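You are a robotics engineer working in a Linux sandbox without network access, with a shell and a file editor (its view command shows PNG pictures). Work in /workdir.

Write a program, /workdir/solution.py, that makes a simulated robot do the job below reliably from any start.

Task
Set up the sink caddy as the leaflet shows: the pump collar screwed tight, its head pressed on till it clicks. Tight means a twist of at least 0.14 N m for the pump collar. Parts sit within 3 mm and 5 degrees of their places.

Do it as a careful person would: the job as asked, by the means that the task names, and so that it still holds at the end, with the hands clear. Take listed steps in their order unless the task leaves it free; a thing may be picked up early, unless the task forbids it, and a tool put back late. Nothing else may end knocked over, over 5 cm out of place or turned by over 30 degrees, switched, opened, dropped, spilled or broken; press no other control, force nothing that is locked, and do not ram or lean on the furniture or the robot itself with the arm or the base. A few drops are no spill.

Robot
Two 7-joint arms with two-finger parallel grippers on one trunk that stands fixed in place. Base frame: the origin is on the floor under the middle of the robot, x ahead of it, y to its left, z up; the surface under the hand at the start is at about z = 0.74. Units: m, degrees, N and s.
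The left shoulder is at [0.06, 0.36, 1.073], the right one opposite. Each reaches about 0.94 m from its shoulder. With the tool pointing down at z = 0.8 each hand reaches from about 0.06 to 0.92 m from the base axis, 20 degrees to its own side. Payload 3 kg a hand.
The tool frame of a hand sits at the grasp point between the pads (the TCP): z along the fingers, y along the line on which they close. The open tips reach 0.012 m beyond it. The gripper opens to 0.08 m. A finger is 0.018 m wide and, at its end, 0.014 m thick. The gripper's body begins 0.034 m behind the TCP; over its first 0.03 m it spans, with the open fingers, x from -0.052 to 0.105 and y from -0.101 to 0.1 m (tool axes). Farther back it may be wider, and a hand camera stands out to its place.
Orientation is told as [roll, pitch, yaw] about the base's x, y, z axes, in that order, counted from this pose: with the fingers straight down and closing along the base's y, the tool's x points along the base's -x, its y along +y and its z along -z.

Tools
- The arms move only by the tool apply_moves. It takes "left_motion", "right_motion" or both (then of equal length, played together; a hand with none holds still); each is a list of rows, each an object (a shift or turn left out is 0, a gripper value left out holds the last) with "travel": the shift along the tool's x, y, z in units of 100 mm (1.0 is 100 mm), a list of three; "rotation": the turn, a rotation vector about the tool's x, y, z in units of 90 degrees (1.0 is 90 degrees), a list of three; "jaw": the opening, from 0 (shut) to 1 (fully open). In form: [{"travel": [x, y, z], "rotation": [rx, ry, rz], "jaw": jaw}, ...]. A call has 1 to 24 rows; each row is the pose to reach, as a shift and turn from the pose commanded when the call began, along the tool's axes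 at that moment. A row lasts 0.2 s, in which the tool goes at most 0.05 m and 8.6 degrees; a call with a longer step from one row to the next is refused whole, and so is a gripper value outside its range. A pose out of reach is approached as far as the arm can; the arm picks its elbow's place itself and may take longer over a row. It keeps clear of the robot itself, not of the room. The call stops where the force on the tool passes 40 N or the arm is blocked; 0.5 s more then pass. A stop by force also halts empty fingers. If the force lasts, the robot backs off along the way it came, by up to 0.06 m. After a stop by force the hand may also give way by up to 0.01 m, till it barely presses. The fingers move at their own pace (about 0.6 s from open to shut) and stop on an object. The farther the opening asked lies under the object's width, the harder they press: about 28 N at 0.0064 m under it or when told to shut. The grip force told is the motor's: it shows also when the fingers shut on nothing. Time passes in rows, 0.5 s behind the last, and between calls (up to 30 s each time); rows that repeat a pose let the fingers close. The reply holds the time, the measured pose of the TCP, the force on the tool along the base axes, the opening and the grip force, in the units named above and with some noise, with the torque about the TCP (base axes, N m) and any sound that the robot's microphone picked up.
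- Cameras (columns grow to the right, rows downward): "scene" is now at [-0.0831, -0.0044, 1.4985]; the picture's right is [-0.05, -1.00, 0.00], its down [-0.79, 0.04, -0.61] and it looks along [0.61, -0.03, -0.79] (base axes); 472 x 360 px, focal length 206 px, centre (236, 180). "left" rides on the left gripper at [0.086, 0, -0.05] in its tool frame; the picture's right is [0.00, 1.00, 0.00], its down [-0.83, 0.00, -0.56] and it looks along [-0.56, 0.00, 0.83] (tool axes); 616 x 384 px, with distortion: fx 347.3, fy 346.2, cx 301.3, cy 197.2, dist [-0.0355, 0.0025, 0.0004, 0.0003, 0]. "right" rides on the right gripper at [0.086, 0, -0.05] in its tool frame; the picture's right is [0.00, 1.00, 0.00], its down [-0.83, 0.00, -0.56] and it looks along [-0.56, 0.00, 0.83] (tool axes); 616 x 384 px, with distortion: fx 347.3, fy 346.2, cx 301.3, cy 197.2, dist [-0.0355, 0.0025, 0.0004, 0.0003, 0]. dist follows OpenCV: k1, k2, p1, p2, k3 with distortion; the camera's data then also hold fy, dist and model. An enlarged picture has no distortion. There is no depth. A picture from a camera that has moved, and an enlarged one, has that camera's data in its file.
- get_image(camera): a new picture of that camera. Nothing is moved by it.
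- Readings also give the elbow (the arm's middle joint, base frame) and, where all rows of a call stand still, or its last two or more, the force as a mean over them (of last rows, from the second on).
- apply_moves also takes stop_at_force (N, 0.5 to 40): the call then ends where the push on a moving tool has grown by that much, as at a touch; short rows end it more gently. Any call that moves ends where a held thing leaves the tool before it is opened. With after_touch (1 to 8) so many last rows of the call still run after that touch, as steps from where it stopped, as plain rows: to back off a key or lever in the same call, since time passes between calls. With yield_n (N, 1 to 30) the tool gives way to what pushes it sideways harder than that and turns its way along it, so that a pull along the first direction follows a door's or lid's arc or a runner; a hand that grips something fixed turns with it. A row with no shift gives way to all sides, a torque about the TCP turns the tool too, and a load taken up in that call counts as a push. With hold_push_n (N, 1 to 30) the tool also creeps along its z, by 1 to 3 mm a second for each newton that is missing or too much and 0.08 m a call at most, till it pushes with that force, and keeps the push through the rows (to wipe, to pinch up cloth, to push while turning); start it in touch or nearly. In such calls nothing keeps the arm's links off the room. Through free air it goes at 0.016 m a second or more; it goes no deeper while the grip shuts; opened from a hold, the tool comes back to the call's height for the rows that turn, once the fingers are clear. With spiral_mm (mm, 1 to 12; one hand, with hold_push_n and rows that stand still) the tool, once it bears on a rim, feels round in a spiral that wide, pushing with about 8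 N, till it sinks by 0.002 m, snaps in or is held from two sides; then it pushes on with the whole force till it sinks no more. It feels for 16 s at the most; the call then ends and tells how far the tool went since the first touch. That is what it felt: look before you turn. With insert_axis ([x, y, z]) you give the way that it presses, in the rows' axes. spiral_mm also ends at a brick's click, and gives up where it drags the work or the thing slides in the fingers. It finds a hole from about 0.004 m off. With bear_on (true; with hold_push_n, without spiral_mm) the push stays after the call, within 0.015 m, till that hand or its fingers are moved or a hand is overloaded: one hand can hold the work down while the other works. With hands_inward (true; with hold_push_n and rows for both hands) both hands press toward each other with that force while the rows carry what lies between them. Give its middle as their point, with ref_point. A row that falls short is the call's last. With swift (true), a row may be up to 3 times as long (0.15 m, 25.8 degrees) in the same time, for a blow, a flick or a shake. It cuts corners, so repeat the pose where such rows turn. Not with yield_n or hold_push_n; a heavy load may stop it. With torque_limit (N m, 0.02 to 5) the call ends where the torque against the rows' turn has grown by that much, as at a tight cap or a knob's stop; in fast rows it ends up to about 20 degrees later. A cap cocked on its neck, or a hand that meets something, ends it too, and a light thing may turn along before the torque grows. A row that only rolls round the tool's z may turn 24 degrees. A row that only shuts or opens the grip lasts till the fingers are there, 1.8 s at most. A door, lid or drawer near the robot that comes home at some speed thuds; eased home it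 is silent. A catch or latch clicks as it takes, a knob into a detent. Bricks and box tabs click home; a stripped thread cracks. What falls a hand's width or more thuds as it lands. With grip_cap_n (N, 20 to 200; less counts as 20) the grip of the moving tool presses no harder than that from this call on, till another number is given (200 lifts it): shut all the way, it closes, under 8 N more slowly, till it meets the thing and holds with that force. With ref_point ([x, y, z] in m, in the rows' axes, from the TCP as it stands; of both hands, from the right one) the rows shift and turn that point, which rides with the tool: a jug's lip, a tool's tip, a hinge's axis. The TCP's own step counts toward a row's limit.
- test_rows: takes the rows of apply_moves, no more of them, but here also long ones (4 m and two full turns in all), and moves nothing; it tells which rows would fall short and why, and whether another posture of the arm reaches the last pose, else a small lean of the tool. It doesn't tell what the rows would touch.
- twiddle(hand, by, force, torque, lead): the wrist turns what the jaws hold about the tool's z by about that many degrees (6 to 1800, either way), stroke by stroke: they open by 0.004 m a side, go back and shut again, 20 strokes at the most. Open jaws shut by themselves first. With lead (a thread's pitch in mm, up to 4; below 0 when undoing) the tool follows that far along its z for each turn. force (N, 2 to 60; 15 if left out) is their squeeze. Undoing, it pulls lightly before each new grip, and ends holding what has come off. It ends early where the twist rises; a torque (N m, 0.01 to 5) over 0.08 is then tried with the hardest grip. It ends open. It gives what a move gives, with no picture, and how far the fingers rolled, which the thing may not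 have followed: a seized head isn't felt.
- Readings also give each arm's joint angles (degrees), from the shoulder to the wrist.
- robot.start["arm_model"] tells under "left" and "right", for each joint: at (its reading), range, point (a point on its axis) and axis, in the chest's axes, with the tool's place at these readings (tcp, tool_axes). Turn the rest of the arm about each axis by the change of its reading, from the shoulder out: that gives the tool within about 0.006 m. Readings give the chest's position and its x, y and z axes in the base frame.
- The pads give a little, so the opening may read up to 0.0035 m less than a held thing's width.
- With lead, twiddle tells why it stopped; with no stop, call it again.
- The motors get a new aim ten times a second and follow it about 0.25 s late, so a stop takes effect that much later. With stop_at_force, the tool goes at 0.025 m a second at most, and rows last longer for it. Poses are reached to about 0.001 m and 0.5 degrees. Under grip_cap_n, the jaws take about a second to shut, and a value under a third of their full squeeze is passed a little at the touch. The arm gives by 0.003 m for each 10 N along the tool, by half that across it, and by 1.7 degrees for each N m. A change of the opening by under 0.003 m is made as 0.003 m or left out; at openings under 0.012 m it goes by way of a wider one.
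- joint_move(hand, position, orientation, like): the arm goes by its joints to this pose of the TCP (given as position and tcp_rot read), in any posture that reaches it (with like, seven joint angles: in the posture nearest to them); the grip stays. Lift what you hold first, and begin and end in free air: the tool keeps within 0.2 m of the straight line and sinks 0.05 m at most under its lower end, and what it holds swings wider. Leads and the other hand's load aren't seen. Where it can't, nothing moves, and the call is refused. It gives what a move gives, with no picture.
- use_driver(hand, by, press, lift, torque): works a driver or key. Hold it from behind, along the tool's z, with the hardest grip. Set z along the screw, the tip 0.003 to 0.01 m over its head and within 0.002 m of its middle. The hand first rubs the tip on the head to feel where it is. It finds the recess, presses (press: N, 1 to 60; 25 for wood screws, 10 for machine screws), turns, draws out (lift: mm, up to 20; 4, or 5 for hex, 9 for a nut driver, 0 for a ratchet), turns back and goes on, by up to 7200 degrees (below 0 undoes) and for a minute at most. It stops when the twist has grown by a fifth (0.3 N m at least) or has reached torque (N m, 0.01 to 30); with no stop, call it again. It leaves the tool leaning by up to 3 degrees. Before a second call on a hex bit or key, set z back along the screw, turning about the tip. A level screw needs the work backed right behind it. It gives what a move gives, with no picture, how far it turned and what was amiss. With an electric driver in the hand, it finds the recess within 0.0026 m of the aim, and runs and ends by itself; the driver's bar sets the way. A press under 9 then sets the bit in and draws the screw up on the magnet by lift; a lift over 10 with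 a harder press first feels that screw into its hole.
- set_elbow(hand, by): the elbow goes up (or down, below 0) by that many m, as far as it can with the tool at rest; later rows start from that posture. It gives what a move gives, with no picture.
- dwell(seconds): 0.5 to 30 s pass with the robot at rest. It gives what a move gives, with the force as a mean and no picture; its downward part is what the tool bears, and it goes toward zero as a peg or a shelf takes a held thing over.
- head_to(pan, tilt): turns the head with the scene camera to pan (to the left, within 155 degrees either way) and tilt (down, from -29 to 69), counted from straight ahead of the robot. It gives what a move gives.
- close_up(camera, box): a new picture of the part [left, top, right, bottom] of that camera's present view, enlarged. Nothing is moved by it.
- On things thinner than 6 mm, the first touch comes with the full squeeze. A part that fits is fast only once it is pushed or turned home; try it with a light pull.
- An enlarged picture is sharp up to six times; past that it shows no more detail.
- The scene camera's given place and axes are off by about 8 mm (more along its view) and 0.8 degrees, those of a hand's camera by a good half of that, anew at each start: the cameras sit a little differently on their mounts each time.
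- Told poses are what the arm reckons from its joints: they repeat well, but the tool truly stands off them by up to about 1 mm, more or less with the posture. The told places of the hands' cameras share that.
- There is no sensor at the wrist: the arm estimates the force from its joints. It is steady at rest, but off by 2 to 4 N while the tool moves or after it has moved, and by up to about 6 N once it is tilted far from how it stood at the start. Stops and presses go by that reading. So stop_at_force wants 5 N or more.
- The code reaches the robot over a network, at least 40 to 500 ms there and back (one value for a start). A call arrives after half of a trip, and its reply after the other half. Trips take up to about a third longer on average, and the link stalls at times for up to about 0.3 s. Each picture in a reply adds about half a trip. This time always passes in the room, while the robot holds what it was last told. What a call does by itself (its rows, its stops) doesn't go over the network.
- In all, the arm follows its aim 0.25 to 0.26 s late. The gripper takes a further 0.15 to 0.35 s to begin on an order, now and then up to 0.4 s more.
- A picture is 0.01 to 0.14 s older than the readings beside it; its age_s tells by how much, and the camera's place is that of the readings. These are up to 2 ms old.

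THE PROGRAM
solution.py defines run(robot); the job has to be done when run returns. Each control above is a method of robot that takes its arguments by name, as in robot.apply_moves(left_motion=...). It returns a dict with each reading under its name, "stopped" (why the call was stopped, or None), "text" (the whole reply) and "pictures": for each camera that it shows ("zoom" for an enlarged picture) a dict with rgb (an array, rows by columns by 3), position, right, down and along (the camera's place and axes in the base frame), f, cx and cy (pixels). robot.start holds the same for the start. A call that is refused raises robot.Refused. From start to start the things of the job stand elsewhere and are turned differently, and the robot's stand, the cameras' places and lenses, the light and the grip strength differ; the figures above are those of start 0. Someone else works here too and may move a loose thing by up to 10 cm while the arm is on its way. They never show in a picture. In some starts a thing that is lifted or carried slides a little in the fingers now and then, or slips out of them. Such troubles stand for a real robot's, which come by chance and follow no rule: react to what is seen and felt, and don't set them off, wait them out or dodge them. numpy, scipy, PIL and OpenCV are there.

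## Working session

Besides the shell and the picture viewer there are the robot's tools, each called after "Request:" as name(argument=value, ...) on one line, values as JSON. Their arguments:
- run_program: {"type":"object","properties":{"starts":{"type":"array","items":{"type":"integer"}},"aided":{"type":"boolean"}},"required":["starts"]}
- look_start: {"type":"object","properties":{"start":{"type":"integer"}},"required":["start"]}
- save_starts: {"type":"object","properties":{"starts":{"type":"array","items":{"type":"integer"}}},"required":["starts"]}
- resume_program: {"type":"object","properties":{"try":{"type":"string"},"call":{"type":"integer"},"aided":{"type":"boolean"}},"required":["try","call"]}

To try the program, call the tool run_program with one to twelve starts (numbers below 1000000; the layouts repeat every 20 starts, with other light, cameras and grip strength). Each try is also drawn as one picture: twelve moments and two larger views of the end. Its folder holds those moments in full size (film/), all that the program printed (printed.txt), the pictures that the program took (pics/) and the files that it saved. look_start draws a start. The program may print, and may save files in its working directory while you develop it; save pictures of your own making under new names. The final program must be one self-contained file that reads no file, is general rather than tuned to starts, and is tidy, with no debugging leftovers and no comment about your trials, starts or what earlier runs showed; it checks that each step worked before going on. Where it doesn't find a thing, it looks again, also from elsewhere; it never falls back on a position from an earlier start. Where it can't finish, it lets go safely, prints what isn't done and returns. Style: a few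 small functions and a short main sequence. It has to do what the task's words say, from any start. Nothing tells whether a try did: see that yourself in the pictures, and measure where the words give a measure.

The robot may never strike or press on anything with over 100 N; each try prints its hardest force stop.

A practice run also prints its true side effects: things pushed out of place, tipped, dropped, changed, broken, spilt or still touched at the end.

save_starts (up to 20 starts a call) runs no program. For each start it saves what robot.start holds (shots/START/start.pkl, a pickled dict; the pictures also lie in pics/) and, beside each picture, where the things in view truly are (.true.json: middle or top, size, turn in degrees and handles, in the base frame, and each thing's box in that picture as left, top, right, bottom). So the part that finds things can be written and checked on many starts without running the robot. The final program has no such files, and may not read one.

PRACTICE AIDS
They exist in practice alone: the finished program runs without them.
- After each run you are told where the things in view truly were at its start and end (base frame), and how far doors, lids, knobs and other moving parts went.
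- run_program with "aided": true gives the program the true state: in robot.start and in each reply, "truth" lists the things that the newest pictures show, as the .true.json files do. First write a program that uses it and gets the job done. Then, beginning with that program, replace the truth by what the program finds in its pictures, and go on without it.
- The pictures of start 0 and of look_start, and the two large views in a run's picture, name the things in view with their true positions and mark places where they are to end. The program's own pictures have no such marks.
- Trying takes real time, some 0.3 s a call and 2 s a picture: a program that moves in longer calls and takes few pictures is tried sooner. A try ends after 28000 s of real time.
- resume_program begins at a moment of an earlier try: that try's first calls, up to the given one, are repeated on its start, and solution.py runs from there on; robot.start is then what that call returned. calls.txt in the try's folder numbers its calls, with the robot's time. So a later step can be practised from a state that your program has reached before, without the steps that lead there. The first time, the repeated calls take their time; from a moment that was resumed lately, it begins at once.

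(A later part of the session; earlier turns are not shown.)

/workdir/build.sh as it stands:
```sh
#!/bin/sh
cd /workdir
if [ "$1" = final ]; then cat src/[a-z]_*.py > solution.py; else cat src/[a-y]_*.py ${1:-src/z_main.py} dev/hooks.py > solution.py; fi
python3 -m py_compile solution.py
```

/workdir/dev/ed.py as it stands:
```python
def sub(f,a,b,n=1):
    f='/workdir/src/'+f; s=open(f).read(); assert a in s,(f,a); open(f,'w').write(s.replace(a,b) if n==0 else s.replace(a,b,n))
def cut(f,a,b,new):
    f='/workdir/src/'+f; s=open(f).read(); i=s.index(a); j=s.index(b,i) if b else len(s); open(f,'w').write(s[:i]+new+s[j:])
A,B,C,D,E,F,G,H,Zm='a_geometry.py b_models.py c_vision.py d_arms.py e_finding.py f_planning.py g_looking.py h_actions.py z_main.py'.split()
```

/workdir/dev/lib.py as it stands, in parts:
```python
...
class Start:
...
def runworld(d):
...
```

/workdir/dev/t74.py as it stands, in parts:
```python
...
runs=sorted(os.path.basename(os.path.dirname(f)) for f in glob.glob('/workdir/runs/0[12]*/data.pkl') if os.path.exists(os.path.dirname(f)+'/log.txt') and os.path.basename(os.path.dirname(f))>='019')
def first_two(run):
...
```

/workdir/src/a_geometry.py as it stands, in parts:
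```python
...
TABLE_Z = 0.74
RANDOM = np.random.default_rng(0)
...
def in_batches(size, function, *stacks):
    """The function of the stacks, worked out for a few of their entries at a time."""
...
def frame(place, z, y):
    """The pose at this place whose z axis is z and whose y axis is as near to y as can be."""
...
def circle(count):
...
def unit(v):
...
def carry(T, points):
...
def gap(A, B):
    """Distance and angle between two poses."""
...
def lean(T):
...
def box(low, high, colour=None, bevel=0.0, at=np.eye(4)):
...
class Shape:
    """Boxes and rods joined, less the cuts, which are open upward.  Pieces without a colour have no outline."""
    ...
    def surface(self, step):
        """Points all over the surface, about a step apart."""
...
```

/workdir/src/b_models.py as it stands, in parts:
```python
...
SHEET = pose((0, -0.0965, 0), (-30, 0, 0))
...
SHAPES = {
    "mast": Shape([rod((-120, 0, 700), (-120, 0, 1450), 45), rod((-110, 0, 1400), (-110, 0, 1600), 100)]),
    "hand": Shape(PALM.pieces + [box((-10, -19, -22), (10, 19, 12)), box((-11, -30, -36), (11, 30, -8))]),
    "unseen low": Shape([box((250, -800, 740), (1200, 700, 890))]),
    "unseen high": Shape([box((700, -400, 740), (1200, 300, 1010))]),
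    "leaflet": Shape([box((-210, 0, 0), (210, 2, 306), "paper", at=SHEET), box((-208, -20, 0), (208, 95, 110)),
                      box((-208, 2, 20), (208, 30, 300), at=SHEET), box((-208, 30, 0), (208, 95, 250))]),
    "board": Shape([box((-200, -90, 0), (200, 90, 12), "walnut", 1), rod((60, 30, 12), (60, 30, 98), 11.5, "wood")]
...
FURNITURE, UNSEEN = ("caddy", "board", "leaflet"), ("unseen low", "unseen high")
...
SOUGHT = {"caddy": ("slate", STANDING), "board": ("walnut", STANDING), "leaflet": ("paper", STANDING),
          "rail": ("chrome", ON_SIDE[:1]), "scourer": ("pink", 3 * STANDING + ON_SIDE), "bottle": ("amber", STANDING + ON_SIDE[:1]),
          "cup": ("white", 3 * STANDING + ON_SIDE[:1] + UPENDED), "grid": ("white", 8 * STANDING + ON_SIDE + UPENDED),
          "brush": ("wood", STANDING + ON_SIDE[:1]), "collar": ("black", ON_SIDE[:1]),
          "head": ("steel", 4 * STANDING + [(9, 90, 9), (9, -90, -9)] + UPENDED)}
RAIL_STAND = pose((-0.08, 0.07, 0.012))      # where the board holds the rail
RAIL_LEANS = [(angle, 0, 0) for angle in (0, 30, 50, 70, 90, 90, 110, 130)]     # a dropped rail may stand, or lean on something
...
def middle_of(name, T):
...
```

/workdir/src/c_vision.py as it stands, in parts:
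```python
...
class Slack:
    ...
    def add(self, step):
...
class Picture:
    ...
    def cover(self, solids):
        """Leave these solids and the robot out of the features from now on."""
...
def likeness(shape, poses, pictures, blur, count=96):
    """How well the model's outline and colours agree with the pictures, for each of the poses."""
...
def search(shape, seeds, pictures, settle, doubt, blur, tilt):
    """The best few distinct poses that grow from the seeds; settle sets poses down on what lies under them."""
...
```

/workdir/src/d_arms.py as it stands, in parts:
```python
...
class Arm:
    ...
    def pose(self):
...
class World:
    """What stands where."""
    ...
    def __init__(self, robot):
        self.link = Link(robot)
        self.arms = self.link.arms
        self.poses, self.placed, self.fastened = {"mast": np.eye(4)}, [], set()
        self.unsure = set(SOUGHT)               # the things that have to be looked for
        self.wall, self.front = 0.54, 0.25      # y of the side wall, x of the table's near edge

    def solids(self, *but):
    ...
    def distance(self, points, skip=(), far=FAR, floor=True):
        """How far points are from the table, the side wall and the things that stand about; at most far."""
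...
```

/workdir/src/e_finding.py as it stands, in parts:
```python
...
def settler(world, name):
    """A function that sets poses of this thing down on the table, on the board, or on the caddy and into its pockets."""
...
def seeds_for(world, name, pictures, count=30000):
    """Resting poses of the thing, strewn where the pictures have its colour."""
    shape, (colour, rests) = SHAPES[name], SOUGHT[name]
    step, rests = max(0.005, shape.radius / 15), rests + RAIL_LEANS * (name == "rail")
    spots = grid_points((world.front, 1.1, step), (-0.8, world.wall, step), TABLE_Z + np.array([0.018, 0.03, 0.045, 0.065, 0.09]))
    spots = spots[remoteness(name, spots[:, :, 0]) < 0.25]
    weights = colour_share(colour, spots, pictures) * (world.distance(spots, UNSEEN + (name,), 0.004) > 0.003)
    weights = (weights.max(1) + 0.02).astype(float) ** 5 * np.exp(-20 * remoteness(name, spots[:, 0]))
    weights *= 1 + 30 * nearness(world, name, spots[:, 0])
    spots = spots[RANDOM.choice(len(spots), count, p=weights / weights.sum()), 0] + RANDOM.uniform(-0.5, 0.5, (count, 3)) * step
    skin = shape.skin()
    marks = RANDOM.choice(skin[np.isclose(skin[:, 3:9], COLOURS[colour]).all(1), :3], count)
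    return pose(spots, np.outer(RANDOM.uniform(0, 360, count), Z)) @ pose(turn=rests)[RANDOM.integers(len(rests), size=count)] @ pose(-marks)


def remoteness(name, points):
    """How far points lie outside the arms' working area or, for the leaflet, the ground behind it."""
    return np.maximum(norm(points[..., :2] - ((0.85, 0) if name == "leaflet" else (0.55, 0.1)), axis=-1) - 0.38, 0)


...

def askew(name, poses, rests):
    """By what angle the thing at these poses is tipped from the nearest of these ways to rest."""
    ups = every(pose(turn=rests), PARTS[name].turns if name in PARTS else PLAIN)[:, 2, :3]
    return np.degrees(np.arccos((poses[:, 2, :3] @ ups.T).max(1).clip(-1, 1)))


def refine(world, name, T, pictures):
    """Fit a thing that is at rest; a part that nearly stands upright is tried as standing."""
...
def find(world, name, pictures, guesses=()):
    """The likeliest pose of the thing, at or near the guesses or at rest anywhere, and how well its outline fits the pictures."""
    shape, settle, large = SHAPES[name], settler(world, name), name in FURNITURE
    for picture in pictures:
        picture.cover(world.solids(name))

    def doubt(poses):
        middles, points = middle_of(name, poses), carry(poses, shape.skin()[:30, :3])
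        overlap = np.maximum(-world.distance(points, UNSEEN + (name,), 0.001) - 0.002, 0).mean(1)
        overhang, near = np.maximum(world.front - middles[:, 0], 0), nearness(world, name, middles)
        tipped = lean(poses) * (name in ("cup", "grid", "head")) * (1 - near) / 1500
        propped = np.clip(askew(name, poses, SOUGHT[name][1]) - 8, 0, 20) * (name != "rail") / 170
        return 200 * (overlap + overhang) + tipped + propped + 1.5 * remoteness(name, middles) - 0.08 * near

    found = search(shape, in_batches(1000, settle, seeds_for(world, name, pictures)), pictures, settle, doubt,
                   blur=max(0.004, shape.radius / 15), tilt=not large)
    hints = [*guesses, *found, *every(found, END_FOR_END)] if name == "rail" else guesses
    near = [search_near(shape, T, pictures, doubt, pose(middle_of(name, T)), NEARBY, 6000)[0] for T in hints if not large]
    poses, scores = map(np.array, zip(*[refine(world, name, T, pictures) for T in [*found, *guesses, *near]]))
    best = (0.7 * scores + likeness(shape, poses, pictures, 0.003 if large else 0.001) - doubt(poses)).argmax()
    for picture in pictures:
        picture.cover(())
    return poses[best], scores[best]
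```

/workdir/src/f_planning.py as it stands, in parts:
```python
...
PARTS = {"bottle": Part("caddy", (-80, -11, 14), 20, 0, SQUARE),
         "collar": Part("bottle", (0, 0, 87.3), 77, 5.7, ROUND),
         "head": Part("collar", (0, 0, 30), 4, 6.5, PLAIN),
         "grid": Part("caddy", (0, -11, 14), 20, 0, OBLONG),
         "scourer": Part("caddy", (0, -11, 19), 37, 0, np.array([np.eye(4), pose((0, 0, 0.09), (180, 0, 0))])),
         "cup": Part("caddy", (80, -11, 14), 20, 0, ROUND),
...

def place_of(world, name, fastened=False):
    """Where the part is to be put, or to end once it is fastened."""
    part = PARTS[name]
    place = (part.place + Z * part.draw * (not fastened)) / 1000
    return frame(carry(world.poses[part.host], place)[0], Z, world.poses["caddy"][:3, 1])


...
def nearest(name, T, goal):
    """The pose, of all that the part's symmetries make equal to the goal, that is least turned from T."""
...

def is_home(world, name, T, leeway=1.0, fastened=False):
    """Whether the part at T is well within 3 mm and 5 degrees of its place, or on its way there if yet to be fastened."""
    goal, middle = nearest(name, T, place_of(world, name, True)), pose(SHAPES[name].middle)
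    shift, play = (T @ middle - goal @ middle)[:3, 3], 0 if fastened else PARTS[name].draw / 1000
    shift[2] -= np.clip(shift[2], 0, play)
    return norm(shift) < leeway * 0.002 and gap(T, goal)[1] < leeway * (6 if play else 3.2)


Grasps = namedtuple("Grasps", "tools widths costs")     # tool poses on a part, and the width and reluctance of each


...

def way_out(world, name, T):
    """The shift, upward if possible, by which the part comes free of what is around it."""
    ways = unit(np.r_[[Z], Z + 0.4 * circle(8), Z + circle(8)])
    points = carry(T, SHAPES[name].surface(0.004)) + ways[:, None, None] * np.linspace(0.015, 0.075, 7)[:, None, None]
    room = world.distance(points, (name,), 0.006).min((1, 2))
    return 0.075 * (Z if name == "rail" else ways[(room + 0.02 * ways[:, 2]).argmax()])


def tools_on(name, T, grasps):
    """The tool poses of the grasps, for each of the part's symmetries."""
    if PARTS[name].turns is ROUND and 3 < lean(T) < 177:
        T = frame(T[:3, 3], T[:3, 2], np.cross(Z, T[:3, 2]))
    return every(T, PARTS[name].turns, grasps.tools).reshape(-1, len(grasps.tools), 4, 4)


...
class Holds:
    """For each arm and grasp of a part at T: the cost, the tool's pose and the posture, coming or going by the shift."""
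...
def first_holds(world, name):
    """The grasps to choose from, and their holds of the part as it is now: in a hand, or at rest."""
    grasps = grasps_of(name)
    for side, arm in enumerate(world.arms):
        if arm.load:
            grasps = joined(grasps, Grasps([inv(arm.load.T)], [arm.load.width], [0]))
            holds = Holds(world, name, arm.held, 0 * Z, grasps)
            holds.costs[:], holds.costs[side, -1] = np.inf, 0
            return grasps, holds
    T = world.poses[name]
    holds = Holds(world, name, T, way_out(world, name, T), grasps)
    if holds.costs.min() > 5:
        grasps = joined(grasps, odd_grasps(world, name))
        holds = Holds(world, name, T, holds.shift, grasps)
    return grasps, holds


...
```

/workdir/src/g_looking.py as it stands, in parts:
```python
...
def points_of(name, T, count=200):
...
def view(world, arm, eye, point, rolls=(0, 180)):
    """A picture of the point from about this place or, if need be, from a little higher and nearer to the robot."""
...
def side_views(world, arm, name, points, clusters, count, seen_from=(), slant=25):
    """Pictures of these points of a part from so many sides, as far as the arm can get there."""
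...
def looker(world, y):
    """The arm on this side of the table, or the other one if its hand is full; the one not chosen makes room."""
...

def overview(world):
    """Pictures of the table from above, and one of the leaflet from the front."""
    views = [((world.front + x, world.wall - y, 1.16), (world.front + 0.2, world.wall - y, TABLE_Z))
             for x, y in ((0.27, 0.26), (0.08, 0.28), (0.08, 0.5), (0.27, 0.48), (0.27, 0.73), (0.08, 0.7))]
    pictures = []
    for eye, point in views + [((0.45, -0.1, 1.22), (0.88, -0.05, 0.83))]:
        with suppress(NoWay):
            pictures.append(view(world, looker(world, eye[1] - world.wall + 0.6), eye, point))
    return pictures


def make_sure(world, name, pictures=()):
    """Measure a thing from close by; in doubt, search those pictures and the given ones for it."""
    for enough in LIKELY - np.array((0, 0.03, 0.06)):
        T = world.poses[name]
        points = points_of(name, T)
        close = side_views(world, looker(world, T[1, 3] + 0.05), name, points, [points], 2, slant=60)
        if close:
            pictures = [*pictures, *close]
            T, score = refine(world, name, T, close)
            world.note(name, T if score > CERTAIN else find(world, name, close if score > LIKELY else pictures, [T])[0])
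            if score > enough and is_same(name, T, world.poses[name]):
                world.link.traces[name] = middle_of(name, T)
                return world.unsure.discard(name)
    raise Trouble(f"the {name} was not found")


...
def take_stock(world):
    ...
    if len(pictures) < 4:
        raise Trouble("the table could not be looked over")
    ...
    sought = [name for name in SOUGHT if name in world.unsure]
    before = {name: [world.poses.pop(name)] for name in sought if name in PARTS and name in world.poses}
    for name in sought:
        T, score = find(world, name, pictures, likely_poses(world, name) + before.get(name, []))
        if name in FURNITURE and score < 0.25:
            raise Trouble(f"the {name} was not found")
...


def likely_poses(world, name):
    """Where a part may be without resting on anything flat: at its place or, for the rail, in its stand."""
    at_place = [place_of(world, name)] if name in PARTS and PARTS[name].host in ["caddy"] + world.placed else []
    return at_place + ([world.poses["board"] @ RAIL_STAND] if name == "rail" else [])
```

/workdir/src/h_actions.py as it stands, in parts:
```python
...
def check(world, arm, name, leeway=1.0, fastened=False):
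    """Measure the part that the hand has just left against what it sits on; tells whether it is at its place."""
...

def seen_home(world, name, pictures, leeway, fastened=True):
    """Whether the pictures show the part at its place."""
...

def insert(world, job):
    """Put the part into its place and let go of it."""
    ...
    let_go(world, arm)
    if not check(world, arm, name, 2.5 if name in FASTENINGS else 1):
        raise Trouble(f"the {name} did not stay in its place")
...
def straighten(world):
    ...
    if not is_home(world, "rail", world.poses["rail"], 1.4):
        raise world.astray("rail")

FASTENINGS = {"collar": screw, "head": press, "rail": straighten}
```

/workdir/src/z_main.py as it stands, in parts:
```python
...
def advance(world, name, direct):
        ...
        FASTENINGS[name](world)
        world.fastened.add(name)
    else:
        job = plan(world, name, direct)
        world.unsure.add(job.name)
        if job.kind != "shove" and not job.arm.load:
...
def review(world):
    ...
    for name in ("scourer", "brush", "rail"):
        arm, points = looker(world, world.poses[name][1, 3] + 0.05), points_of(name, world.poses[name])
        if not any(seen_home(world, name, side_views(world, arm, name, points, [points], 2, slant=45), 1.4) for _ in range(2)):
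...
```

View /workdir/m.png

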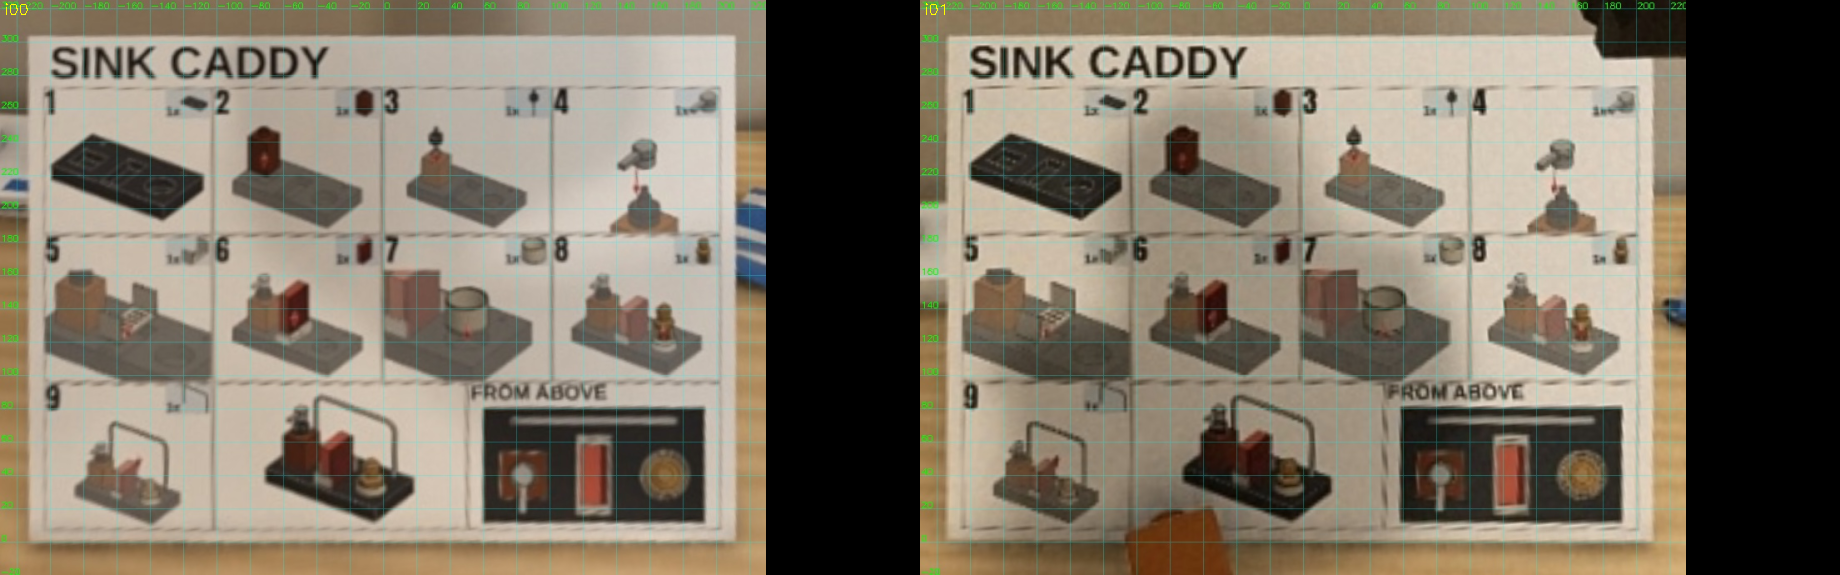

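```bash
cd /workdir/dev && export OPENBLAS_NUM_THREADS=1 && python3 - <<'E'
from ed import *
sub(B,'''Shape([box((-210, 0, 0), (210, 2, 306), "paper", at=SHEET), box((-208, -20, 0), (208, 95, 110)),
                      box((-208, 2, 20), (208, 30, 300), at=SHEET), box((-208, 30, 0), (208, 95, 250))]),''',
'''Shape([box((-211.5, 0, 0), (211.5, 2, 305), "paper", at=SHEET), box((60, -0.8, 12), (193, 1, 80), "black", at=SHEET),
                      box((-208, -20, 0), (208, 95, 110)), box((-208, 2, 20), (208, 30, 300), at=SHEET), box((-208, 30, 0), (208, 95, 250))]),''')
sub(E,'''    return pose(spots, np.outer(RANDOM.uniform(0, 360, count), Z)) @ pose''','''    yaws = RANDOM.uniform(*(FACING if name == "leaflet" else (0, 360)), count)
    return pose(spots, np.outer(yaws, Z)) @ pose''')
sub(B,'RAIL_STAND =','FACING = (-130, -50)        # the yaws at which the leaflet can be read from the robot\'s side\nRAIL_STAND =')
E
cat > t79.py <<'E'
from t74 import *
for run in runs[int(sys.argv[1])::2]:
    if run<'025': continue
    Ps,D,M=first_two(run); w=World(Start(D)); w.wall,w.front=D['wall'],D['front']
    for m in M: M[m].add(D['mounts'][m][0]); M[m].table_colour=D['mounts'][m][1]
    K=Ps[15].data['poses']; w.poses.update({n:K[n] for n in ('caddy','board') if n in K}); U=K.get('leaflet',D['poses'].get('leaflet')); s=run
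    for S in (Ps[:15],Ps[8:15]):
        T,sc=find(w,'leaflet',S); s+='  %.2f %5.1f'%(sc,1000*gap(T,U)[0])
    print(s,flush=True)
E
time (python3 t79.py 0 > o1.txt 2>&1 & python3 t79.py 1 > o2.txt 2>&1; wait); cat o1.txt o2.txt | sort | paste - - 
```

```text
025_start41  0.31   2.5  0.42   1.6	025_start47  0.38   0.9  0.42   0.8
025_start48  0.41   1.5  0.39   1.0	025_start49  0.48   1.6  0.54   2.0
025_start50  0.53   1.5  0.46   1.5	025_start53  0.45   2.7  0.46   1.8
025_start54  0.18  12.8  0.12 430.4	025_start55  0.51   1.7  0.50   1.6
025_start56  0.38   2.2  0.36   2.2	025_start57  0.41   2.8  0.43   1.9
025_start58  0.40   1.1  0.45   3.1	025_start59  0.49   1.5  0.57   1.6
026_start0  0.44   1.9  0.44   2.0	026_start1  0.39   3.7  0.41   2.1
026_start10  0.46   2.3  0.43   2.5	026_start11  0.50   1.5  0.44   1.3
026_start2  0.49   3.0  0.49   1.6	026_start3  0.50   1.4  0.51   1.4
026_start4  0.22  13.4  0.49   1.9	026_start5  0.46   3.4  0.47   2.7
026_start6  0.44   2.9  0.60   2.2	026_start7  0.41   0.2  0.49   0.3
026_start8  0.44   3.2  0.40   1.5	026_start9  0.45   1.6  0.52   1.5
027_start10  0.34   3.5  0.55   3.2	027_start12  0.40   1.5  0.44   2.0
027_start13  0.46   1.6  0.48   1.5	027_start14  0.36   1.6  0.08 331.2
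027_start15  0.37   2.2  0.29   2.1	027_start16  0.44   2.8  0.40   1.4
027_start17  0.47   1.9  0.38   2.2	027_start18  0.46   2.8  0.47   1.9
027_start19  0.42   1.5  0.41   1.8	027_start3  0.49   1.6  0.48   1.6
027_start4  0.56   2.7  0.55   1.7	027_start7  0.44   0.6  0.44   0.5
real	3m10.687s
user	6m0.958s
sys	0m1.779s
```

```bash
cd /workdir/dev && export OPENBLAS_NUM_THREADS=1 && cat > t80.py <<'E'
from t74 import *
for run,sl in (('027_start14',slice(8,15)),('025_start54',slice(0,15)),('026_start4',slice(0,15))):
    Ps,D,M=first_two(run); w=World(Start(D)); w.wall,w.front=D['wall'],D['front']
    for m in M: M[m].add(D['mounts'][m][0]); M[m].table_colour=D['mounts'][m][1]
    K=Ps[15].data['poses']; w.poses.update({n:K[n] for n in ('caddy','board') if n in K}); U=K.get('leaflet',D['poses'].get('leaflet')); S=Ps[sl]
    for P in S: P.cover(w.solids('leaflet'))
    sh=SHAPES['leaflet']; seeds=in_batches(1000,settler(w,'leaflet'),seeds_for(w,'leaflet',S)); d,a=gap(seeds,U)
    print(run,sh.radius,'seeds near',((d<0.02)&(a<5)).sum(),((d<0.04)&(a<10)).sum(),np.percentile(seeds[:,0,3],[5,25,50,75,95]))
    for b in (0.02,0.01,0.005):
        L=likeness(sh,seeds[:3000],S,b); print(b,likeness(sh,U[None],S,b),L.max(),seeds[L.argmax()][:2,3])
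        print('   ',likeness(sh,pose(np.outer(np.arange(-0.03,0.031,0.01),X))@U,S,b))
    print(refine(w,'leaflet',U,S)[1])
E
python3 t80.py
```

```text
027_start14 0.26734775318296944 seeds near 17 158 [0.5946 0.748  0.885  1.0034 1.1276]
0.02 [0.2374] 0.21394491842686003 [ 1.0066 -0.3781]
    [0.0409 0.0792 0.1045 0.2374 0.2307 0.1557 0.1106]
0.01 [0.3927] 0.24498563507148138 [ 0.7534 -0.0107]
    [0.0034 0.0943 0.1854 0.3927 0.3469 0.2051 0.0841]
0.005 [0.6148] 0.2994891789733507 [ 0.7534 -0.0107]
    [-0.0448  0.0607  0.2535  0.6148  0.4214  0.2006  0.0589]
0.3949021948004801
025_start54 0.26734775318296944 seeds near 18 204 [0.603  0.7334 0.8358 0.9603 1.1074]
0.02 [0.3017] 0.2713672952615463 [ 0.767  -0.0141]
    [0.1175 0.1535 0.2302 0.3017 0.3006 0.2703 0.2382]
0.01 [0.4956] 0.3530929387848185 [ 0.767  -0.0141]
    [0.1238 0.2106 0.3576 0.4956 0.4562 0.335  0.2435]
0.005 [0.6516] 0.3635665348165285 [ 0.7559 -0.0592]
    [0.0893 0.1789 0.3989 0.6516 0.5145 0.3081 0.194 ]
0.3571990518693522
026_start4 0.26734775318296944 seeds near 36 242 [0.7552 0.8666 0.9486 1.0342 1.1425]
0.02 [0.1688] 0.30593867603017955 [ 1.0515 -0.2598]
    [0.0773 0.1189 0.152  0.1688 0.1631 0.1497 0.1385]
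0.01 [0.3422] 0.39233880453274267 [ 0.9019 -0.0469]
    [0.0649 0.1891 0.2952 0.3422 0.313  0.2336 0.1727]
0.005 [0.524] 0.4966383649188981 [ 0.9019 -0.0469]
    [0.0268 0.1952 0.4139 0.524  0.4332 0.2768 0.1621]
0.45231296789345365
```

```bash
cd /workdir/dev && export OPENBLAS_NUM_THREADS=1 && python3 - <<'E'
from ed import *
sub(E,'blur=max(0.004, shape.radius / 15), tilt','blur=np.clip(shape.radius / 15, 0.004, 0.01), tilt')
E
cat > t79.py <<'E'
from t74 import *
for run in runs[int(sys.argv[1])::2]:
    if run<'025': continue
    Ps,D,M=first_two(run); w=World(Start(D)); w.wall,w.front=D['wall'],D['front']
    for m in M: M[m].add(D['mounts'][m][0]); M[m].table_colour=D['mounts'][m][1]
    K=dict(D['poses'],**Ps[15].data['poses']); w.poses.update({n:K[n] for n in ('caddy',) if n in K}); s=run
    T,sc=find(w,'board',Ps[:15]); s+='  B %.2f %5.1f'%(sc,1000*gap(T,K['board'])[0]); w.poses['board']=K['board']
    for S in (Ps[:15],Ps[8:15]):
        T,sc=find(w,'leaflet',S); s+='  %.2f %5.1f'%(sc,1000*gap(T,K['leaflet'])[0])
    print(s,flush=True)
E
time (python3 t79.py 0 > o1.txt 2>&1 & python3 t79.py 1 > o2.txt 2>&1; wait); cat o1.txt o2.txt | sort | paste - - 
```

```text
025_start41  B 0.41   0.0  0.31   2.5  0.42   1.6	025_start47  B 0.41   0.2  0.38   0.9  0.42   0.8
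025_start48  B 0.48   0.1  0.41   1.5  0.39   1.0	025_start49  B 0.46   0.1  0.48   1.6  0.54   2.0
025_start50  B 0.55   0.1  0.53   1.5  0.46   1.5	025_start53  B 0.62   0.1  0.45   2.7  0.46   1.8
025_start54  B 0.44   0.1  0.41   6.5  0.39   7.8	025_start55  B 0.50   0.2  0.51   1.6  0.50   1.6
025_start56  B 0.50   0.1  0.38   2.2  0.36   2.2	025_start57  B 0.48   0.2  0.41   2.8  0.44   2.0
025_start58  B 0.50   0.1  0.40   1.1  0.45   3.1	025_start59  B 0.48   0.2  0.49   1.5  0.57   1.6
026_start0  B 0.57   0.1  0.44   1.9  0.44   2.0	026_start1  B 0.42   0.2  0.39   3.8  0.41   2.1
026_start10  B 0.50   0.0  0.46   2.3  0.43   2.5	026_start11  B 0.51   0.0  0.50   1.5  0.44   1.3
026_start2  B 0.54   0.1  0.49   3.0  0.49   1.6	026_start3  B 0.51   0.2  0.50   1.4  0.51   1.4
026_start4  B 0.55   0.1  0.45   2.3  0.50   1.9	026_start5  B 0.57   0.1  0.46   3.4  0.47   2.7
026_start6  B 0.44   0.1  0.44   2.9  0.59   2.2	026_start7  B 0.43   0.1  0.41   0.1  0.49   0.3
026_start8  B 0.48   0.3  0.44   3.2  0.40   1.5	026_start9  B 0.56   0.1  0.45   1.6  0.53   1.5
027_start10  B 0.47   0.5  0.56   3.3  0.55   3.2	027_start12  B 0.49   0.1  0.40   1.5  0.44   2.0
027_start13  B 0.55   0.3  0.46   1.6  0.48   1.5	027_start14  B 0.48   0.1  0.36   1.6  0.12 408.5
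027_start15  B 0.48   0.1  0.37   2.2  0.31   2.0	027_start16  B 0.49   0.4  0.44   2.8  0.40   1.4
027_start17  B 0.44   0.1  0.47   1.9  0.38   2.2	027_start18  B 0.43   0.2  0.46   2.8  0.47   1.9
027_start19  B 0.52   0.3  0.42   1.5  0.41   1.8	027_start3  B 0.53   0.0  0.49   1.6  0.48   1.6
027_start4  B 0.53   0.1  0.56   2.7  0.55   1.7	027_start7  B 0.45   0.3  0.44   0.6  0.44   0.5
real	5m46.210s
user	11m17.752s
sys	0m3.723s
```

```bash
cd /workdir && grep -nE "find collar|STOCK|TROUBLE|DROP|SURE" runs/027_start17/log.txt | cut -c1-130 | sed -n 10,60p; echo; grep -nE "find collar|STOCK|TROUBLE|DROP|SURE" runs/027_start14/log.txt | cut -c1-130 | sed -n 10,50p
```

```text
165: 213.6 #109 SURE grid
169: 226.2 #117 SURE brush
185: 239.2 #125 STOCK done
243: 375.4 #200 TROUBLE the collar slipped out of the fingers
249: 385.5 #205 STOCK ['collar']
288: 463.1 #243   find collar 0.46 [0.7271, 0.1272, 0.7568] lean 91
289: 463.1 #243 SURE collar
297: 488.5 #255 STOCK done
323: 559.5 #283 SURE collar
334: 575.1 #293   find collar 0.66 [0.4773, -0.4238, 0.7561] lean 91
347: 626.3 #312 TROUBLE the collar slipped out of the fingers
352: 633.1 #316 STOCK ['collar']
388: 702.7 #349   find collar 0.14 [0.3805, 0.1286, 0.7591] lean 96
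389: 702.7 #349 SURE collar
399: 728.0 #358   find collar 0.17 [0.3807, 0.1295, 0.7576] lean 95
408: 749.2 #366   find collar 0.16 [0.3824, 0.1301, 0.7582] lean 97
417: 776.0 #374   find collar 0.17 [0.381, 0.1299, 0.758] lean 97
418: 776.0 #374 TROUBLE the collar was not found
419: 776.0 #374 STOCK done
422: 803.1 #376 TROUBLE the collar was not found
423: 803.1 #376 STOCK ['collar']
460: 872.4 #410   find collar 0.15 [0.3826, 0.1308, 0.759] lean 97
461: 872.4 #410 SURE collar
471: 896.9 #419   find collar 0.12 [0.3817, 0.4032, 0.7548] lean 85
480: 917.5 #427   find collar 0.11 [0.3802, -0.0406, 0.7554] lean 85
489: 943.8 #435   find collar 0.11 [0.383, -0.1597, 0.7546] lean 86
490: 943.8 #435 TROUBLE the collar was not found
491: 943.8 #435 STOCK done
493: 964.8 #436 TROUBLE the collar was not found
494: 964.8 #436 STOCK ['collar']
531:1036.2 #470   find collar 0.14 [0.3834, 0.0278, 0.7588] lean 95
532:1036.2 #470 SURE collar
543:1063.5 #480   find collar 0.12 [0.3804, 0.2171, 0.755] lean 85
552:1086.1 #488   find collar 0.10 [0.3798, -0.1103, 0.7547] lean 85
563:1114.9 #498   find collar 0.12 [0.3798, -0.11, 0.7516] lean 86
564:1114.9 #498 TROUBLE the collar was not found
565:1114.9 #498 STOCK done
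567:1137.4 #499 TROUBLE the collar was not found
568:1137.4 #499 STOCK ['collar']
604:1207.6 #532   find collar 0.14 [0.3816, 0.1339, 0.759] lean 96
605:1207.6 #532 SURE collar
614:1233.1 #541   find collar 0.09 [0.3808, 0.4389, 0.7567] lean 91
623:1257.2 #549   find collar 0.14 [0.3818, 0.1322, 0.7597] lean 97
633:1282.5 #558   find collar 0.12 [0.3792, -0.1758, 0.7531] lean 83
634:1282.5 #558 TROUBLE the collar was not found
635:1282.5 #558 STOCK done
637:1306.3 #559 TROUBLE the collar was not found
638:1306.3 #559 STOCK ['collar']
677:1382.5 #591   find collar 0.15 [0.3797, 0.1581, 0.7593] lean 97
678:1382.5 #591 SURE collar
688:1415.5 #600   find collar 0.39 [1.0356, 0.3269, 0.7609] lean 96

162: 209.2 #106 SURE rail
182: 225.2 #115 SURE scourer
187: 248.7 #123 STOCK done
199: 274.8 #137 DROP bottle askew
203: 282.3 #142 TROUBLE the bottle slipped out of the fingers
211: 294.1 #148 STOCK ['bottle']
256: 364.4 #184 SURE bottle
262: 395.6 #194 STOCK done
328: 538.2 #271 DROP collar over
331: 544.4 #275 TROUBLE the collar slipped out of the fingers
337: 553.5 #280 STOCK ['collar']
373: 620.0 #313   find collar 0.24 [0.9016, 0.3995, 0.7616] lean 104
374: 620.0 #313 SURE collar
385: 643.6 #323   find collar 0.31 [0.949, 0.0659, 0.7555] lean 91
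390: 643.6 #323 TROUBLE the collar was not found
391: 643.6 #323 STOCK done
394: 663.1 #325 TROUBLE the collar was not found
395: 663.1 #325 STOCK ['collar']
434: 724.1 #357   find collar 0.27 [0.8999, 0.3993, 0.763] lean 103
435: 724.1 #357 SURE collar
446: 755.5 #367   find collar 0.30 [0.8923, 0.0823, 0.7547] lean 81
451: 755.5 #367 TROUBLE the collar was not found
452: 755.5 #367 STOCK done
455: 777.5 #369 TROUBLE the collar was not found
456: 777.5 #369 STOCK ['collar']
494: 839.1 #401   find collar 0.21 [0.9025, 0.4037, 0.7599] lean 98
495: 839.1 #401 SURE collar
505: 863.3 #410   find collar 0.22 [0.8889, 0.3833, 0.7745] lean 104
514: 886.4 #418   find collar 0.21 [0.9162, 0.0593, 0.7565] lean 91
517: 886.4 #418 TROUBLE the collar was not found
518: 886.4 #418 STOCK done
521: 909.7 #420 TROUBLE the collar was not found
522: 909.7 #420 STOCK ['collar']
557: 971.7 #452   find collar 0.24 [0.8948, 0.4419, 0.7546] lean 84
558: 971.7 #452 SURE collar
569: 994.7 #462   find collar 0.17 [0.8974, 0.2983, 0.7583] lean 92
578:1019.2 #470   find collar 0.23 [0.9067, 0.0703, 0.7538] lean 80
581:1019.2 #470 TROUBLE the collar was not found
582:1019.2 #470 STOCK done
585:1043.2 #472 TROUBLE the collar was not found
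586:1043.2 #472 STOCK ['collar']
```

```bash
cd /workdir && python3 - <<'E'
import glob,re
for f in sorted(glob.glob('runs/02[2-7]_*/log.txt')):
    L=open(f).read().splitlines(); front=None
    for i,l in enumerate(L):
        m=re.search(r' first .*\]\] ([\d.]+) ([\d.]+)',l)
        if m: front=float(m[2])
        if 'slipped out' in l and not any('DROP' in x for x in L[i-8:i]):
            name=l.split()[4]
            nxt=[x for x in L[i:] if 'find '+name in x][:1]
            last=[x for x in L[:i] if ' p [' in x][-1]
            print(f[5:-8],name,'front',front,re.search(r' p (\[.*?\])',last)[1],last.split()[2],'->',nxt and nxt[0].split(name)[1])
E
```

```text
022_start1 head front 0.431 [0.7045, 0.0015, 0.8543] joint ->  0.19 [0.9087, 0.1892, 0.7511] lean 94
022_start3 collar front 0.381 [0.4851, -0.3537, 0.8313] apply ->  0.53 [0.4909, -0.3543, 0.7581] lean 92
022_start3 collar front 0.381 [0.4866, -0.379, 0.8321] apply ->  0.54 [0.4941, -0.3532, 0.7574] lean 92
022_start3 collar front 0.381 [0.4752, -0.3533, 0.8307] apply ->  0.51 [0.4948, -0.3374, 0.7583] lean 92
022_start3 brush front 0.381 [0.4078, 0.3705, 0.8275] apply ->  0.45 [0.4269, 0.4678, 0.7636] lean 89
022_start5 scourer front 0.381 [0.4791, -0.4105, 0.8868] apply ->  0.68 [0.4777, -0.3296, 0.7748] lean 90
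022_start7 scourer front 0.331 [0.5044, 0.2952, 0.8997] apply ->  0.60 [0.5042, 0.233, 0.7678] lean 90
022_start8 scourer front 0.281 [0.4537, 0.2453, 0.8995] apply ->  0.59 [0.4549, 0.2429, 0.7972] lean 0
022_start8 scourer front 0.281 [0.4016, -0.4099, 0.8877] apply ->  0.68 [0.3995, -0.4111, 0.7849] lean 0
022_start9 scourer front 0.481 [0.5802, -0.3102, 0.8871] apply ->  0.73 [0.5781, -0.3103, 0.785] lean 0
025_start50 head front 0.331 [0.4065, 0.0911, 0.8338] apply ->  0.44 [0.4649, 0.1023, 0.7632] lean 176
025_start50 head front 0.331 [0.461, 0.0846, 0.8296] apply ->  0.36 [0.4901, 0.095, 0.7618] lean 91
025_start50 rail front 0.331 [0.6048, 0.3301, 0.9532] apply ->  0.28 [0.6055, 0.3309, 0.824] lean 0
025_start50 rail front 0.331 [0.6514, 0.0328, 0.9666] joint ->  0.33 [0.7083, 0.0636, 0.7477] lean 92
025_start55 collar front 0.331 [0.4387, 0.4907, 0.8309] apply ->  0.54 [0.4901, 0.5221, 0.7561] lean 91
025_start58 rail front 0.381 [0.654, 0.2315, 0.961] apply ->  0.20 [0.6543, 0.2319, 0.8224] lean 0
025_start58 rail front 0.381 [0.6702, -0.2265, 0.8941] apply ->  0.10 [0.7308, -0.2319, 0.7879] lean 78
026_start9 rail front 0.481 [0.612, -0.1366, 0.8906] joint ->  0.54 [0.6813, -0.1948, 0.7459] lean 90
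027_start17 collar front 0.379 [0.7462, 0.0841, 0.8188] apply ->  0.46 [0.7271, 0.1272, 0.7568] lean 91
027_start17 collar front 0.379 [0.5039, -0.4244, 0.8348] apply ->  0.14 [0.3805, 0.1286, 0.7591] lean 96
027_start4 bottle front 0.381 [0.7557, 0.0071, 0.8348] apply ->  0.65 [0.752, 0.0083, 0.7648] lean 89
027_start4 scourer front 0.381 [0.4808, -0.3901, 0.8575] joint ->  0.72 [0.4815, -0.3907, 0.7849] lean 0
027_start4 scourer front 0.381 [0.4819, -0.39, 0.8875] joint ->  0.72 [0.4806, -0.3899, 0.7849] lean 0
```

```bash
cd /workdir/dev && export OPENBLAS_NUM_THREADS=1 && python3 - <<'E'
from ed import *
# ---- lost parts: wider ground
sub(E,'spots = spots[remoteness(name, spots[:, :, 0]) < 0.25]','spots = spots[remoteness(world, name, spots[:, :, 0]) < 0.25]')
sub(E,'np.exp(-20 * remoteness(name, spots[:, 0]))','np.exp(-20 * remoteness(world, name, spots[:, 0]))')
cut(E,'def remoteness','def askew','''def from_trace(world, name, points):
    """How far points lie from where the thing was last known to be."""
    return norm(points[..., :2] - world.link.traces.get(name, 9 * X)[:2], axis=-1)


def nearness(world, name, points):
    return np.exp(-(from_trace(world, name, points) / 0.12) ** 2)


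def remoteness(world, name, points):
    """How far points lie outside the ground where the thing is expected, which grows each time it is missed.

    That is the arms' working area (for the leaflet, behind it) and as far as the thing may have rolled.
    """
    usual = norm(points[..., :2] - ((0.85, 0) if name == "leaflet" else (0.55, 0.1)), axis=-1) - 0.38
    return np.maximum(np.minimum(usual, from_trace(world, name, points) - 0.2) - 0.12 * (world.missed[name] % 4), 0)


''')
sub(E,'1.5 * remoteness(name, middles)','1.5 * remoteness(world, name, middles)')
sub(E,'''    best = (0.7 * scores + likeness(shape, poses, pictures, 0.003 if large else 0.001) - doubt(poses)).argmax()
''','''    doubts = doubt(poses) * [not (has_host(world, name) and is_home(world, name, T, 2.5)) for T in poses]
    best = (0.7 * scores + likeness(shape, poses, pictures, 0.003 if large else 0.001) - doubts).argmax()
''')
sub(D,'''        self.unsure = set(SOUGHT)               # the things that have to be looked for
''','''        self.unsure = set(SOUGHT)               # the things that have to be looked for
        self.missed = Counter()                 # how often each has been looked for in vain
''')
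sub(G,'''                return world.unsure.discard(name)
    raise Trouble''','''                world.missed[name] = 0
                return world.unsure.discard(name)
    world.missed[name] += 1
    raise Trouble''')
cut(G,'def overview','def make_sure','''def overview(world):
    """Pictures of the table from above and of the leaflet from the front; if a thing has been missed, of more of the table."""
    spots = [(0.27, 0.26, 0.2), (0.08, 0.28, 0.2), (0.08, 0.5, 0.2), (0.27, 0.48, 0.2), (0.27, 0.73, 0.2), (0.08, 0.7, 0.2)]
    if any(world.missed.values()):
        spots = [(0.3, 0.24, 0.45), *spots, (0.1, 1.0, 0.15), (0.25, 1.05, 0.3), (0.25, 0.85, 0.45)]
    views = [((world.front + x, world.wall - y, 1.16), (world.front + ahead, world.wall - y, TABLE_Z)) for x, y, ahead in spots]
    pictures = []
    for eye, point in views + [((0.45, -0.1, 1.22), (0.88, -0.05, 0.83))]:
        with suppress(NoWay):
            pictures.append(view(world, looker(world, eye[1] - world.wall + 0.6), eye, point))
    return pictures


''')
sub(G,'''    before = {name: [world.poses.pop(name)] for name in sought if name in PARTS and name in world.poses}
''','''    before = {name: [world.poses.pop(name) if name in PARTS else world.poses[name]] for name in sought if name in world.poses}
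''')
sub(G,'if name in FURNITURE and score < 0.25:','if name in FURNITURE and score < 0.22:')
sub(G,'''if name in PARTS and PARTS[name].host in ["caddy"] + world.placed else []''','''if has_host(world, name) else []''')
sub(F,'def place_of(','''def has_host(world, name):
    """Whether this is a part, and what it is to sit on is in place."""
    return name in PARTS and PARTS[name].host in ["caddy"] + world.placed


def place_of(''')
cut(F,'def is_home','Grasps = ','''def is_home(world, name, T, leeway=1.0, fastened=False):
    """Whether the part at T is well within 3 mm and 5 degrees of its place or, if it is yet to be fastened, ready for that."""
    goal, middle, play = place_of(world, name, True), pose(SHAPES[name].middle), 0 if fastened else PARTS[name].draw / 1000
    goal = frame(goal[:3, 3], Z, T[:3, 1]) if play else nearest(name, T, goal)
    shift = (T @ middle - goal @ middle)[:3, 3]
    shift[2] -= np.clip(shift[2], 0, play)
    return norm(shift) < leeway * 0.002 and gap(T, goal)[1] < leeway * (6 if play else 3.2)


''')
# ---- lifting away from the edge
cut(F,'def way_out','def tools_on','''def way_out(world, name, T, liking=0.02 * Z):
    """The shift, along the liking if there is room, by which the part comes free of what is around it."""
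    ways = unit(np.r_[[Z], Z + 0.4 * circle(8), Z + circle(8)])
    points = carry(T, SHAPES[name].surface(0.004)) + ways[:, None, None] * np.linspace(0.015, 0.075, 7)[:, None, None]
    room = world.distance(points, (name,), 0.006).min((1, 2))
    return 0.075 * (Z if name == "rail" else ways[(room + ways @ liking).argmax()])


''')
sub(F,'''    holds = Holds(world, name, T, way_out(world, name, T), grasps)
    if holds.costs.min() > 5:''','''    holds, inward = Holds(world, name, T, way_out(world, name, T), grasps), way_out(world, name, T, 0.001 * (X + Z))
    if middle_of(name, T)[0] < world.front + 0.1 and inward[0] > 0.02:
        holds = min(Holds(world, name, T, inward, grasps), holds, key=lambda some: some.costs.min() + 0.5 * (some is holds))
    if holds.costs.min() > 5:''')
sub(F,'''"""The grasps to choose from, and their holds of the part as it is now: in a hand, or at rest."""''','''"""The grasps to choose from, and their holds of the part as it is now; one near the table's edge is lifted away from that."""''')
# ---- a part that is in already
sub(H,'''def seen_home(''','''def inspect(world, name, leeway, fastened):
    """Look at the part from two sides; tells whether it is at its place."""
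    arm, points = looker(world, world.poses[name][1, 3] + 0.05), points_of(name, world.poses[name])
    return seen_home(world, name, side_views(world, arm, name, points, [points], 2, slant=45), leeway, fastened)


def seen_home(''')
sub(H,'def seen_home(world, name, pictures, leeway, fastened=True):','def seen_home(world, name, pictures, leeway, fastened):')
sub(H,'check(world, arm, name, 2.5 if name in FASTENINGS else 1)','check(world, arm, name, leeway_of(name))')
sub(H,'''def insert(world, job):''','''def leeway_of(name):
    """How far off its place a part may sit when it is put in: more if it will be fastened."""
    return 2.5 if name in FASTENINGS else 1


def insert(world, job):''')
sub(Zm,'''        world.fastened.add(name)
    else:''','''        world.fastened.add(name)
    elif name in world.poses and is_home(world, name, world.poses[name], 3) and inspect(world, name, leeway_of(name), False):
        world.placed.append(name)       # it has slid or fallen into its place
    else:''')
cut(Zm,'''        arm, points = looker(world, world.poses[name][1, 3] + 0.05)''','''            raise world.astray''','''        if not any(inspect(world, name, 1.4, True) for _ in range(2)):
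''')
E
cd .. && ./build.sh && cat > dev/t81.py <<'E'
from t40 import *
import re
def surveys(run,name):
    L=open(f'/workdir/runs/{run}/log.txt').read().splitlines(); out=[]; on=False
    for i,l in enumerate(L):
        if "STOCK ['%s']"%name in l: on=True; first=None
        if on and first is None and 'find '+name in l:
            m=re.search(r'fit \w+ (\d+)-(\d+)',L[i-1]); first=(int(m[1]),int(m[2])); out.append(first)
        if 'STOCK done' in l: on=False
    return out
for run,name in eval(sys.argv[1]):
    w,Ps,D=runworld(run)
    for a,b in surveys(run,name)[:4]:
        S=Ps[a:b+1]; w.poses=dict(S[0].poses); w.placed=list(S[0].done); ghost=w.poses.pop(name,None)
        if a==surveys(run,name)[0][0] or ghost[0,3]<0.8 and ghost[0,3]>0.4: w.link.traces[name]=middle_of(name,ghost)
        for n in UNSEEN: w.poses[n]=np.eye(4)
        res=[]
        for rep in range(2):
            w.missed[name]=rep
            U,sc=find(w,name,S,likely_poses(w,name)+[ghost]); res.append('%.2f %s %3.0f'%(sc,np.round(1000*middle_of(name,U)).astype(int),lean(U)))
        print(run,a,b,' | '.join(res),flush=True)
E
cd dev; (python3 t81.py "[('027_start17','collar')]" > o1.txt 2>&1 & python3 t81.py "[('027_start14','collar')]" > o2.txt 2>&1; wait); cat o1.txt o2.txt
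```

```text
027_start17 70 79 0.46 [727 127 756]  91 | 0.46 [727 127 757]  91
027_start17 99 108 0.47 [ 508 -555  756]  90 | 0.46 [ 508 -555  756]  90
027_start17 121 130 0.45 [ 508 -555  757]  90 | 0.47 [ 508 -555  758]  91
027_start17 143 152 0.47 [ 508 -555  757]  91 | 0.47 [ 508 -555  757]  91
027_start14 87 96 0.53 [418 -93 831]   1 | 0.53 [418 -93 831]   1
027_start14 101 110 0.59 [418 -92 831]   0 | 0.59 [418 -92 831]   0
027_start14 115 124 0.58 [418 -92 831]   1 | 0.31 [911 443 753]  82
027_start14 133 142 0.56 [418 -92 832]   1 | 0.32 [912 444 753]  81
```

```bash
cd /workdir/dev && export OPENBLAS_NUM_THREADS=1 && python3 - <<'E'
from ed import *
sub(E,'''    doubts = doubt(poses) * [not (has_host(world, name) and is_home(world, name, T, 2.5)) for T in poses]
''','''    doubts = np.where([has_host(world, name) and is_home(world, name, T, 2.5) for T in poses], -0.1, doubt(poses))
''')
E
cd .. && ./build.sh && cd dev; (python3 t81.py "[('027_start14','collar')]" > o2.txt 2>&1 & python3 t81.py "[('027_start13','bottle'),('027_start4','scourer'),('025_start50','head')]" > o1.txt 2>&1; wait); cat o1.txt o2.txt; cat t14.py
```

```text
027_start13 49 58 0.22 [591 173 781]  89 | 0.15 [622 -95 803]   0
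027_start13 75 84 0.34 [839 169 764]  94 | 0.34 [839 169 764]  95
027_start13 101 110 0.25 [843 169 766]  95 | 0.36 [417 540 770]  94
027_start13 127 136 0.21 [575 168 780]  94 | 0.21 [575 169 780]  93
027_start4 222 231 0.71 [ 482 -391  785]   0 | 0.71 [ 482 -391  785]   0
027_start4 240 249 0.71 [ 481 -390  785]   0 | 0.71 [ 481 -390  785]   0
Traceback (most recent call last):
  File "/workdir/dev/t81.py", line 15, in <module>
    if a==surveys(run,name)[0][0] or ghost[0,3]<0.8 and ghost[0,3]>0.4: w.link.traces[name]=middle_of(name,ghost)
                                                                                            ~~~~~~~~~^^^^^^^^^^^^
  File "/workdir/src/b_models.py", line 65, in middle_of
    return carry(T, SHAPES[name].middle[None])[..., 0, :]
           ~~~~~^^^^^^^^^^^^^^^^^^^^^^^^^^^^^^
  File "/workdir/src/a_geometry.py", line 82, in carry
    return points @ np.swapaxes(T[..., :3, :3], -1, -2) + T[..., None, :3, 3]
                                ~^^^^^^^^^^^^^
TypeError: 'NoneType' object is not subscriptable
027_start14 87 96 0.53 [418 -93 831]   1 | 0.53 [418 -93 831]   1
027_start14 101 110 0.59 [418 -92 831]   0 | 0.59 [418 -92 831]   0
027_start14 115 124 0.58 [418 -92 831]   1 | 0.59 [418 -92 831]   1
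027_start14 133 142 0.56 [418 -92 832]   1 | 0.56 [418 -92 832]   1
from t11 import *
import resource
def whole(w):
    txt=[]; t=time.time()
    for n in PARTS:
        for k in range(5):
            try: p=plan(w,n)
            except Trouble as e: txt.append('FAIL %s'%e); break
            h=p.take; r=clearance(w,h.tool[None],p.width,h.shift,(p.name,))[0]
            txt.append('%s %s w%.0f %.0f/%.0f'%(p.name[:3],p.arm.side[0],1000*p.width,180-lean(p.take.tool),180-lean(p.take.tool if p.put.tool is None else p.put.tool))+(' r%.1f'%(1000*r))*int(r<0.007)+('' if p.kind=='insert' else ' %s%.0f'%(p.kind,lean(p.put.T)))); w.poses[p.name]=p.put.T
            if p.kind=='insert': break
        else: txt.append('FAIL loop')
        w.poses[n]=place_of(w,n); w.placed.append(n)
    return '|'.join(txt)+' %.0fs %dMB'%(time.time()-t,resource.getrusage(0).ru_maxrss>>10)
if __name__=='__main__':
    for i in eval(sys.argv[1]): print(i,whole(mkworld(i)),flush=True)
```

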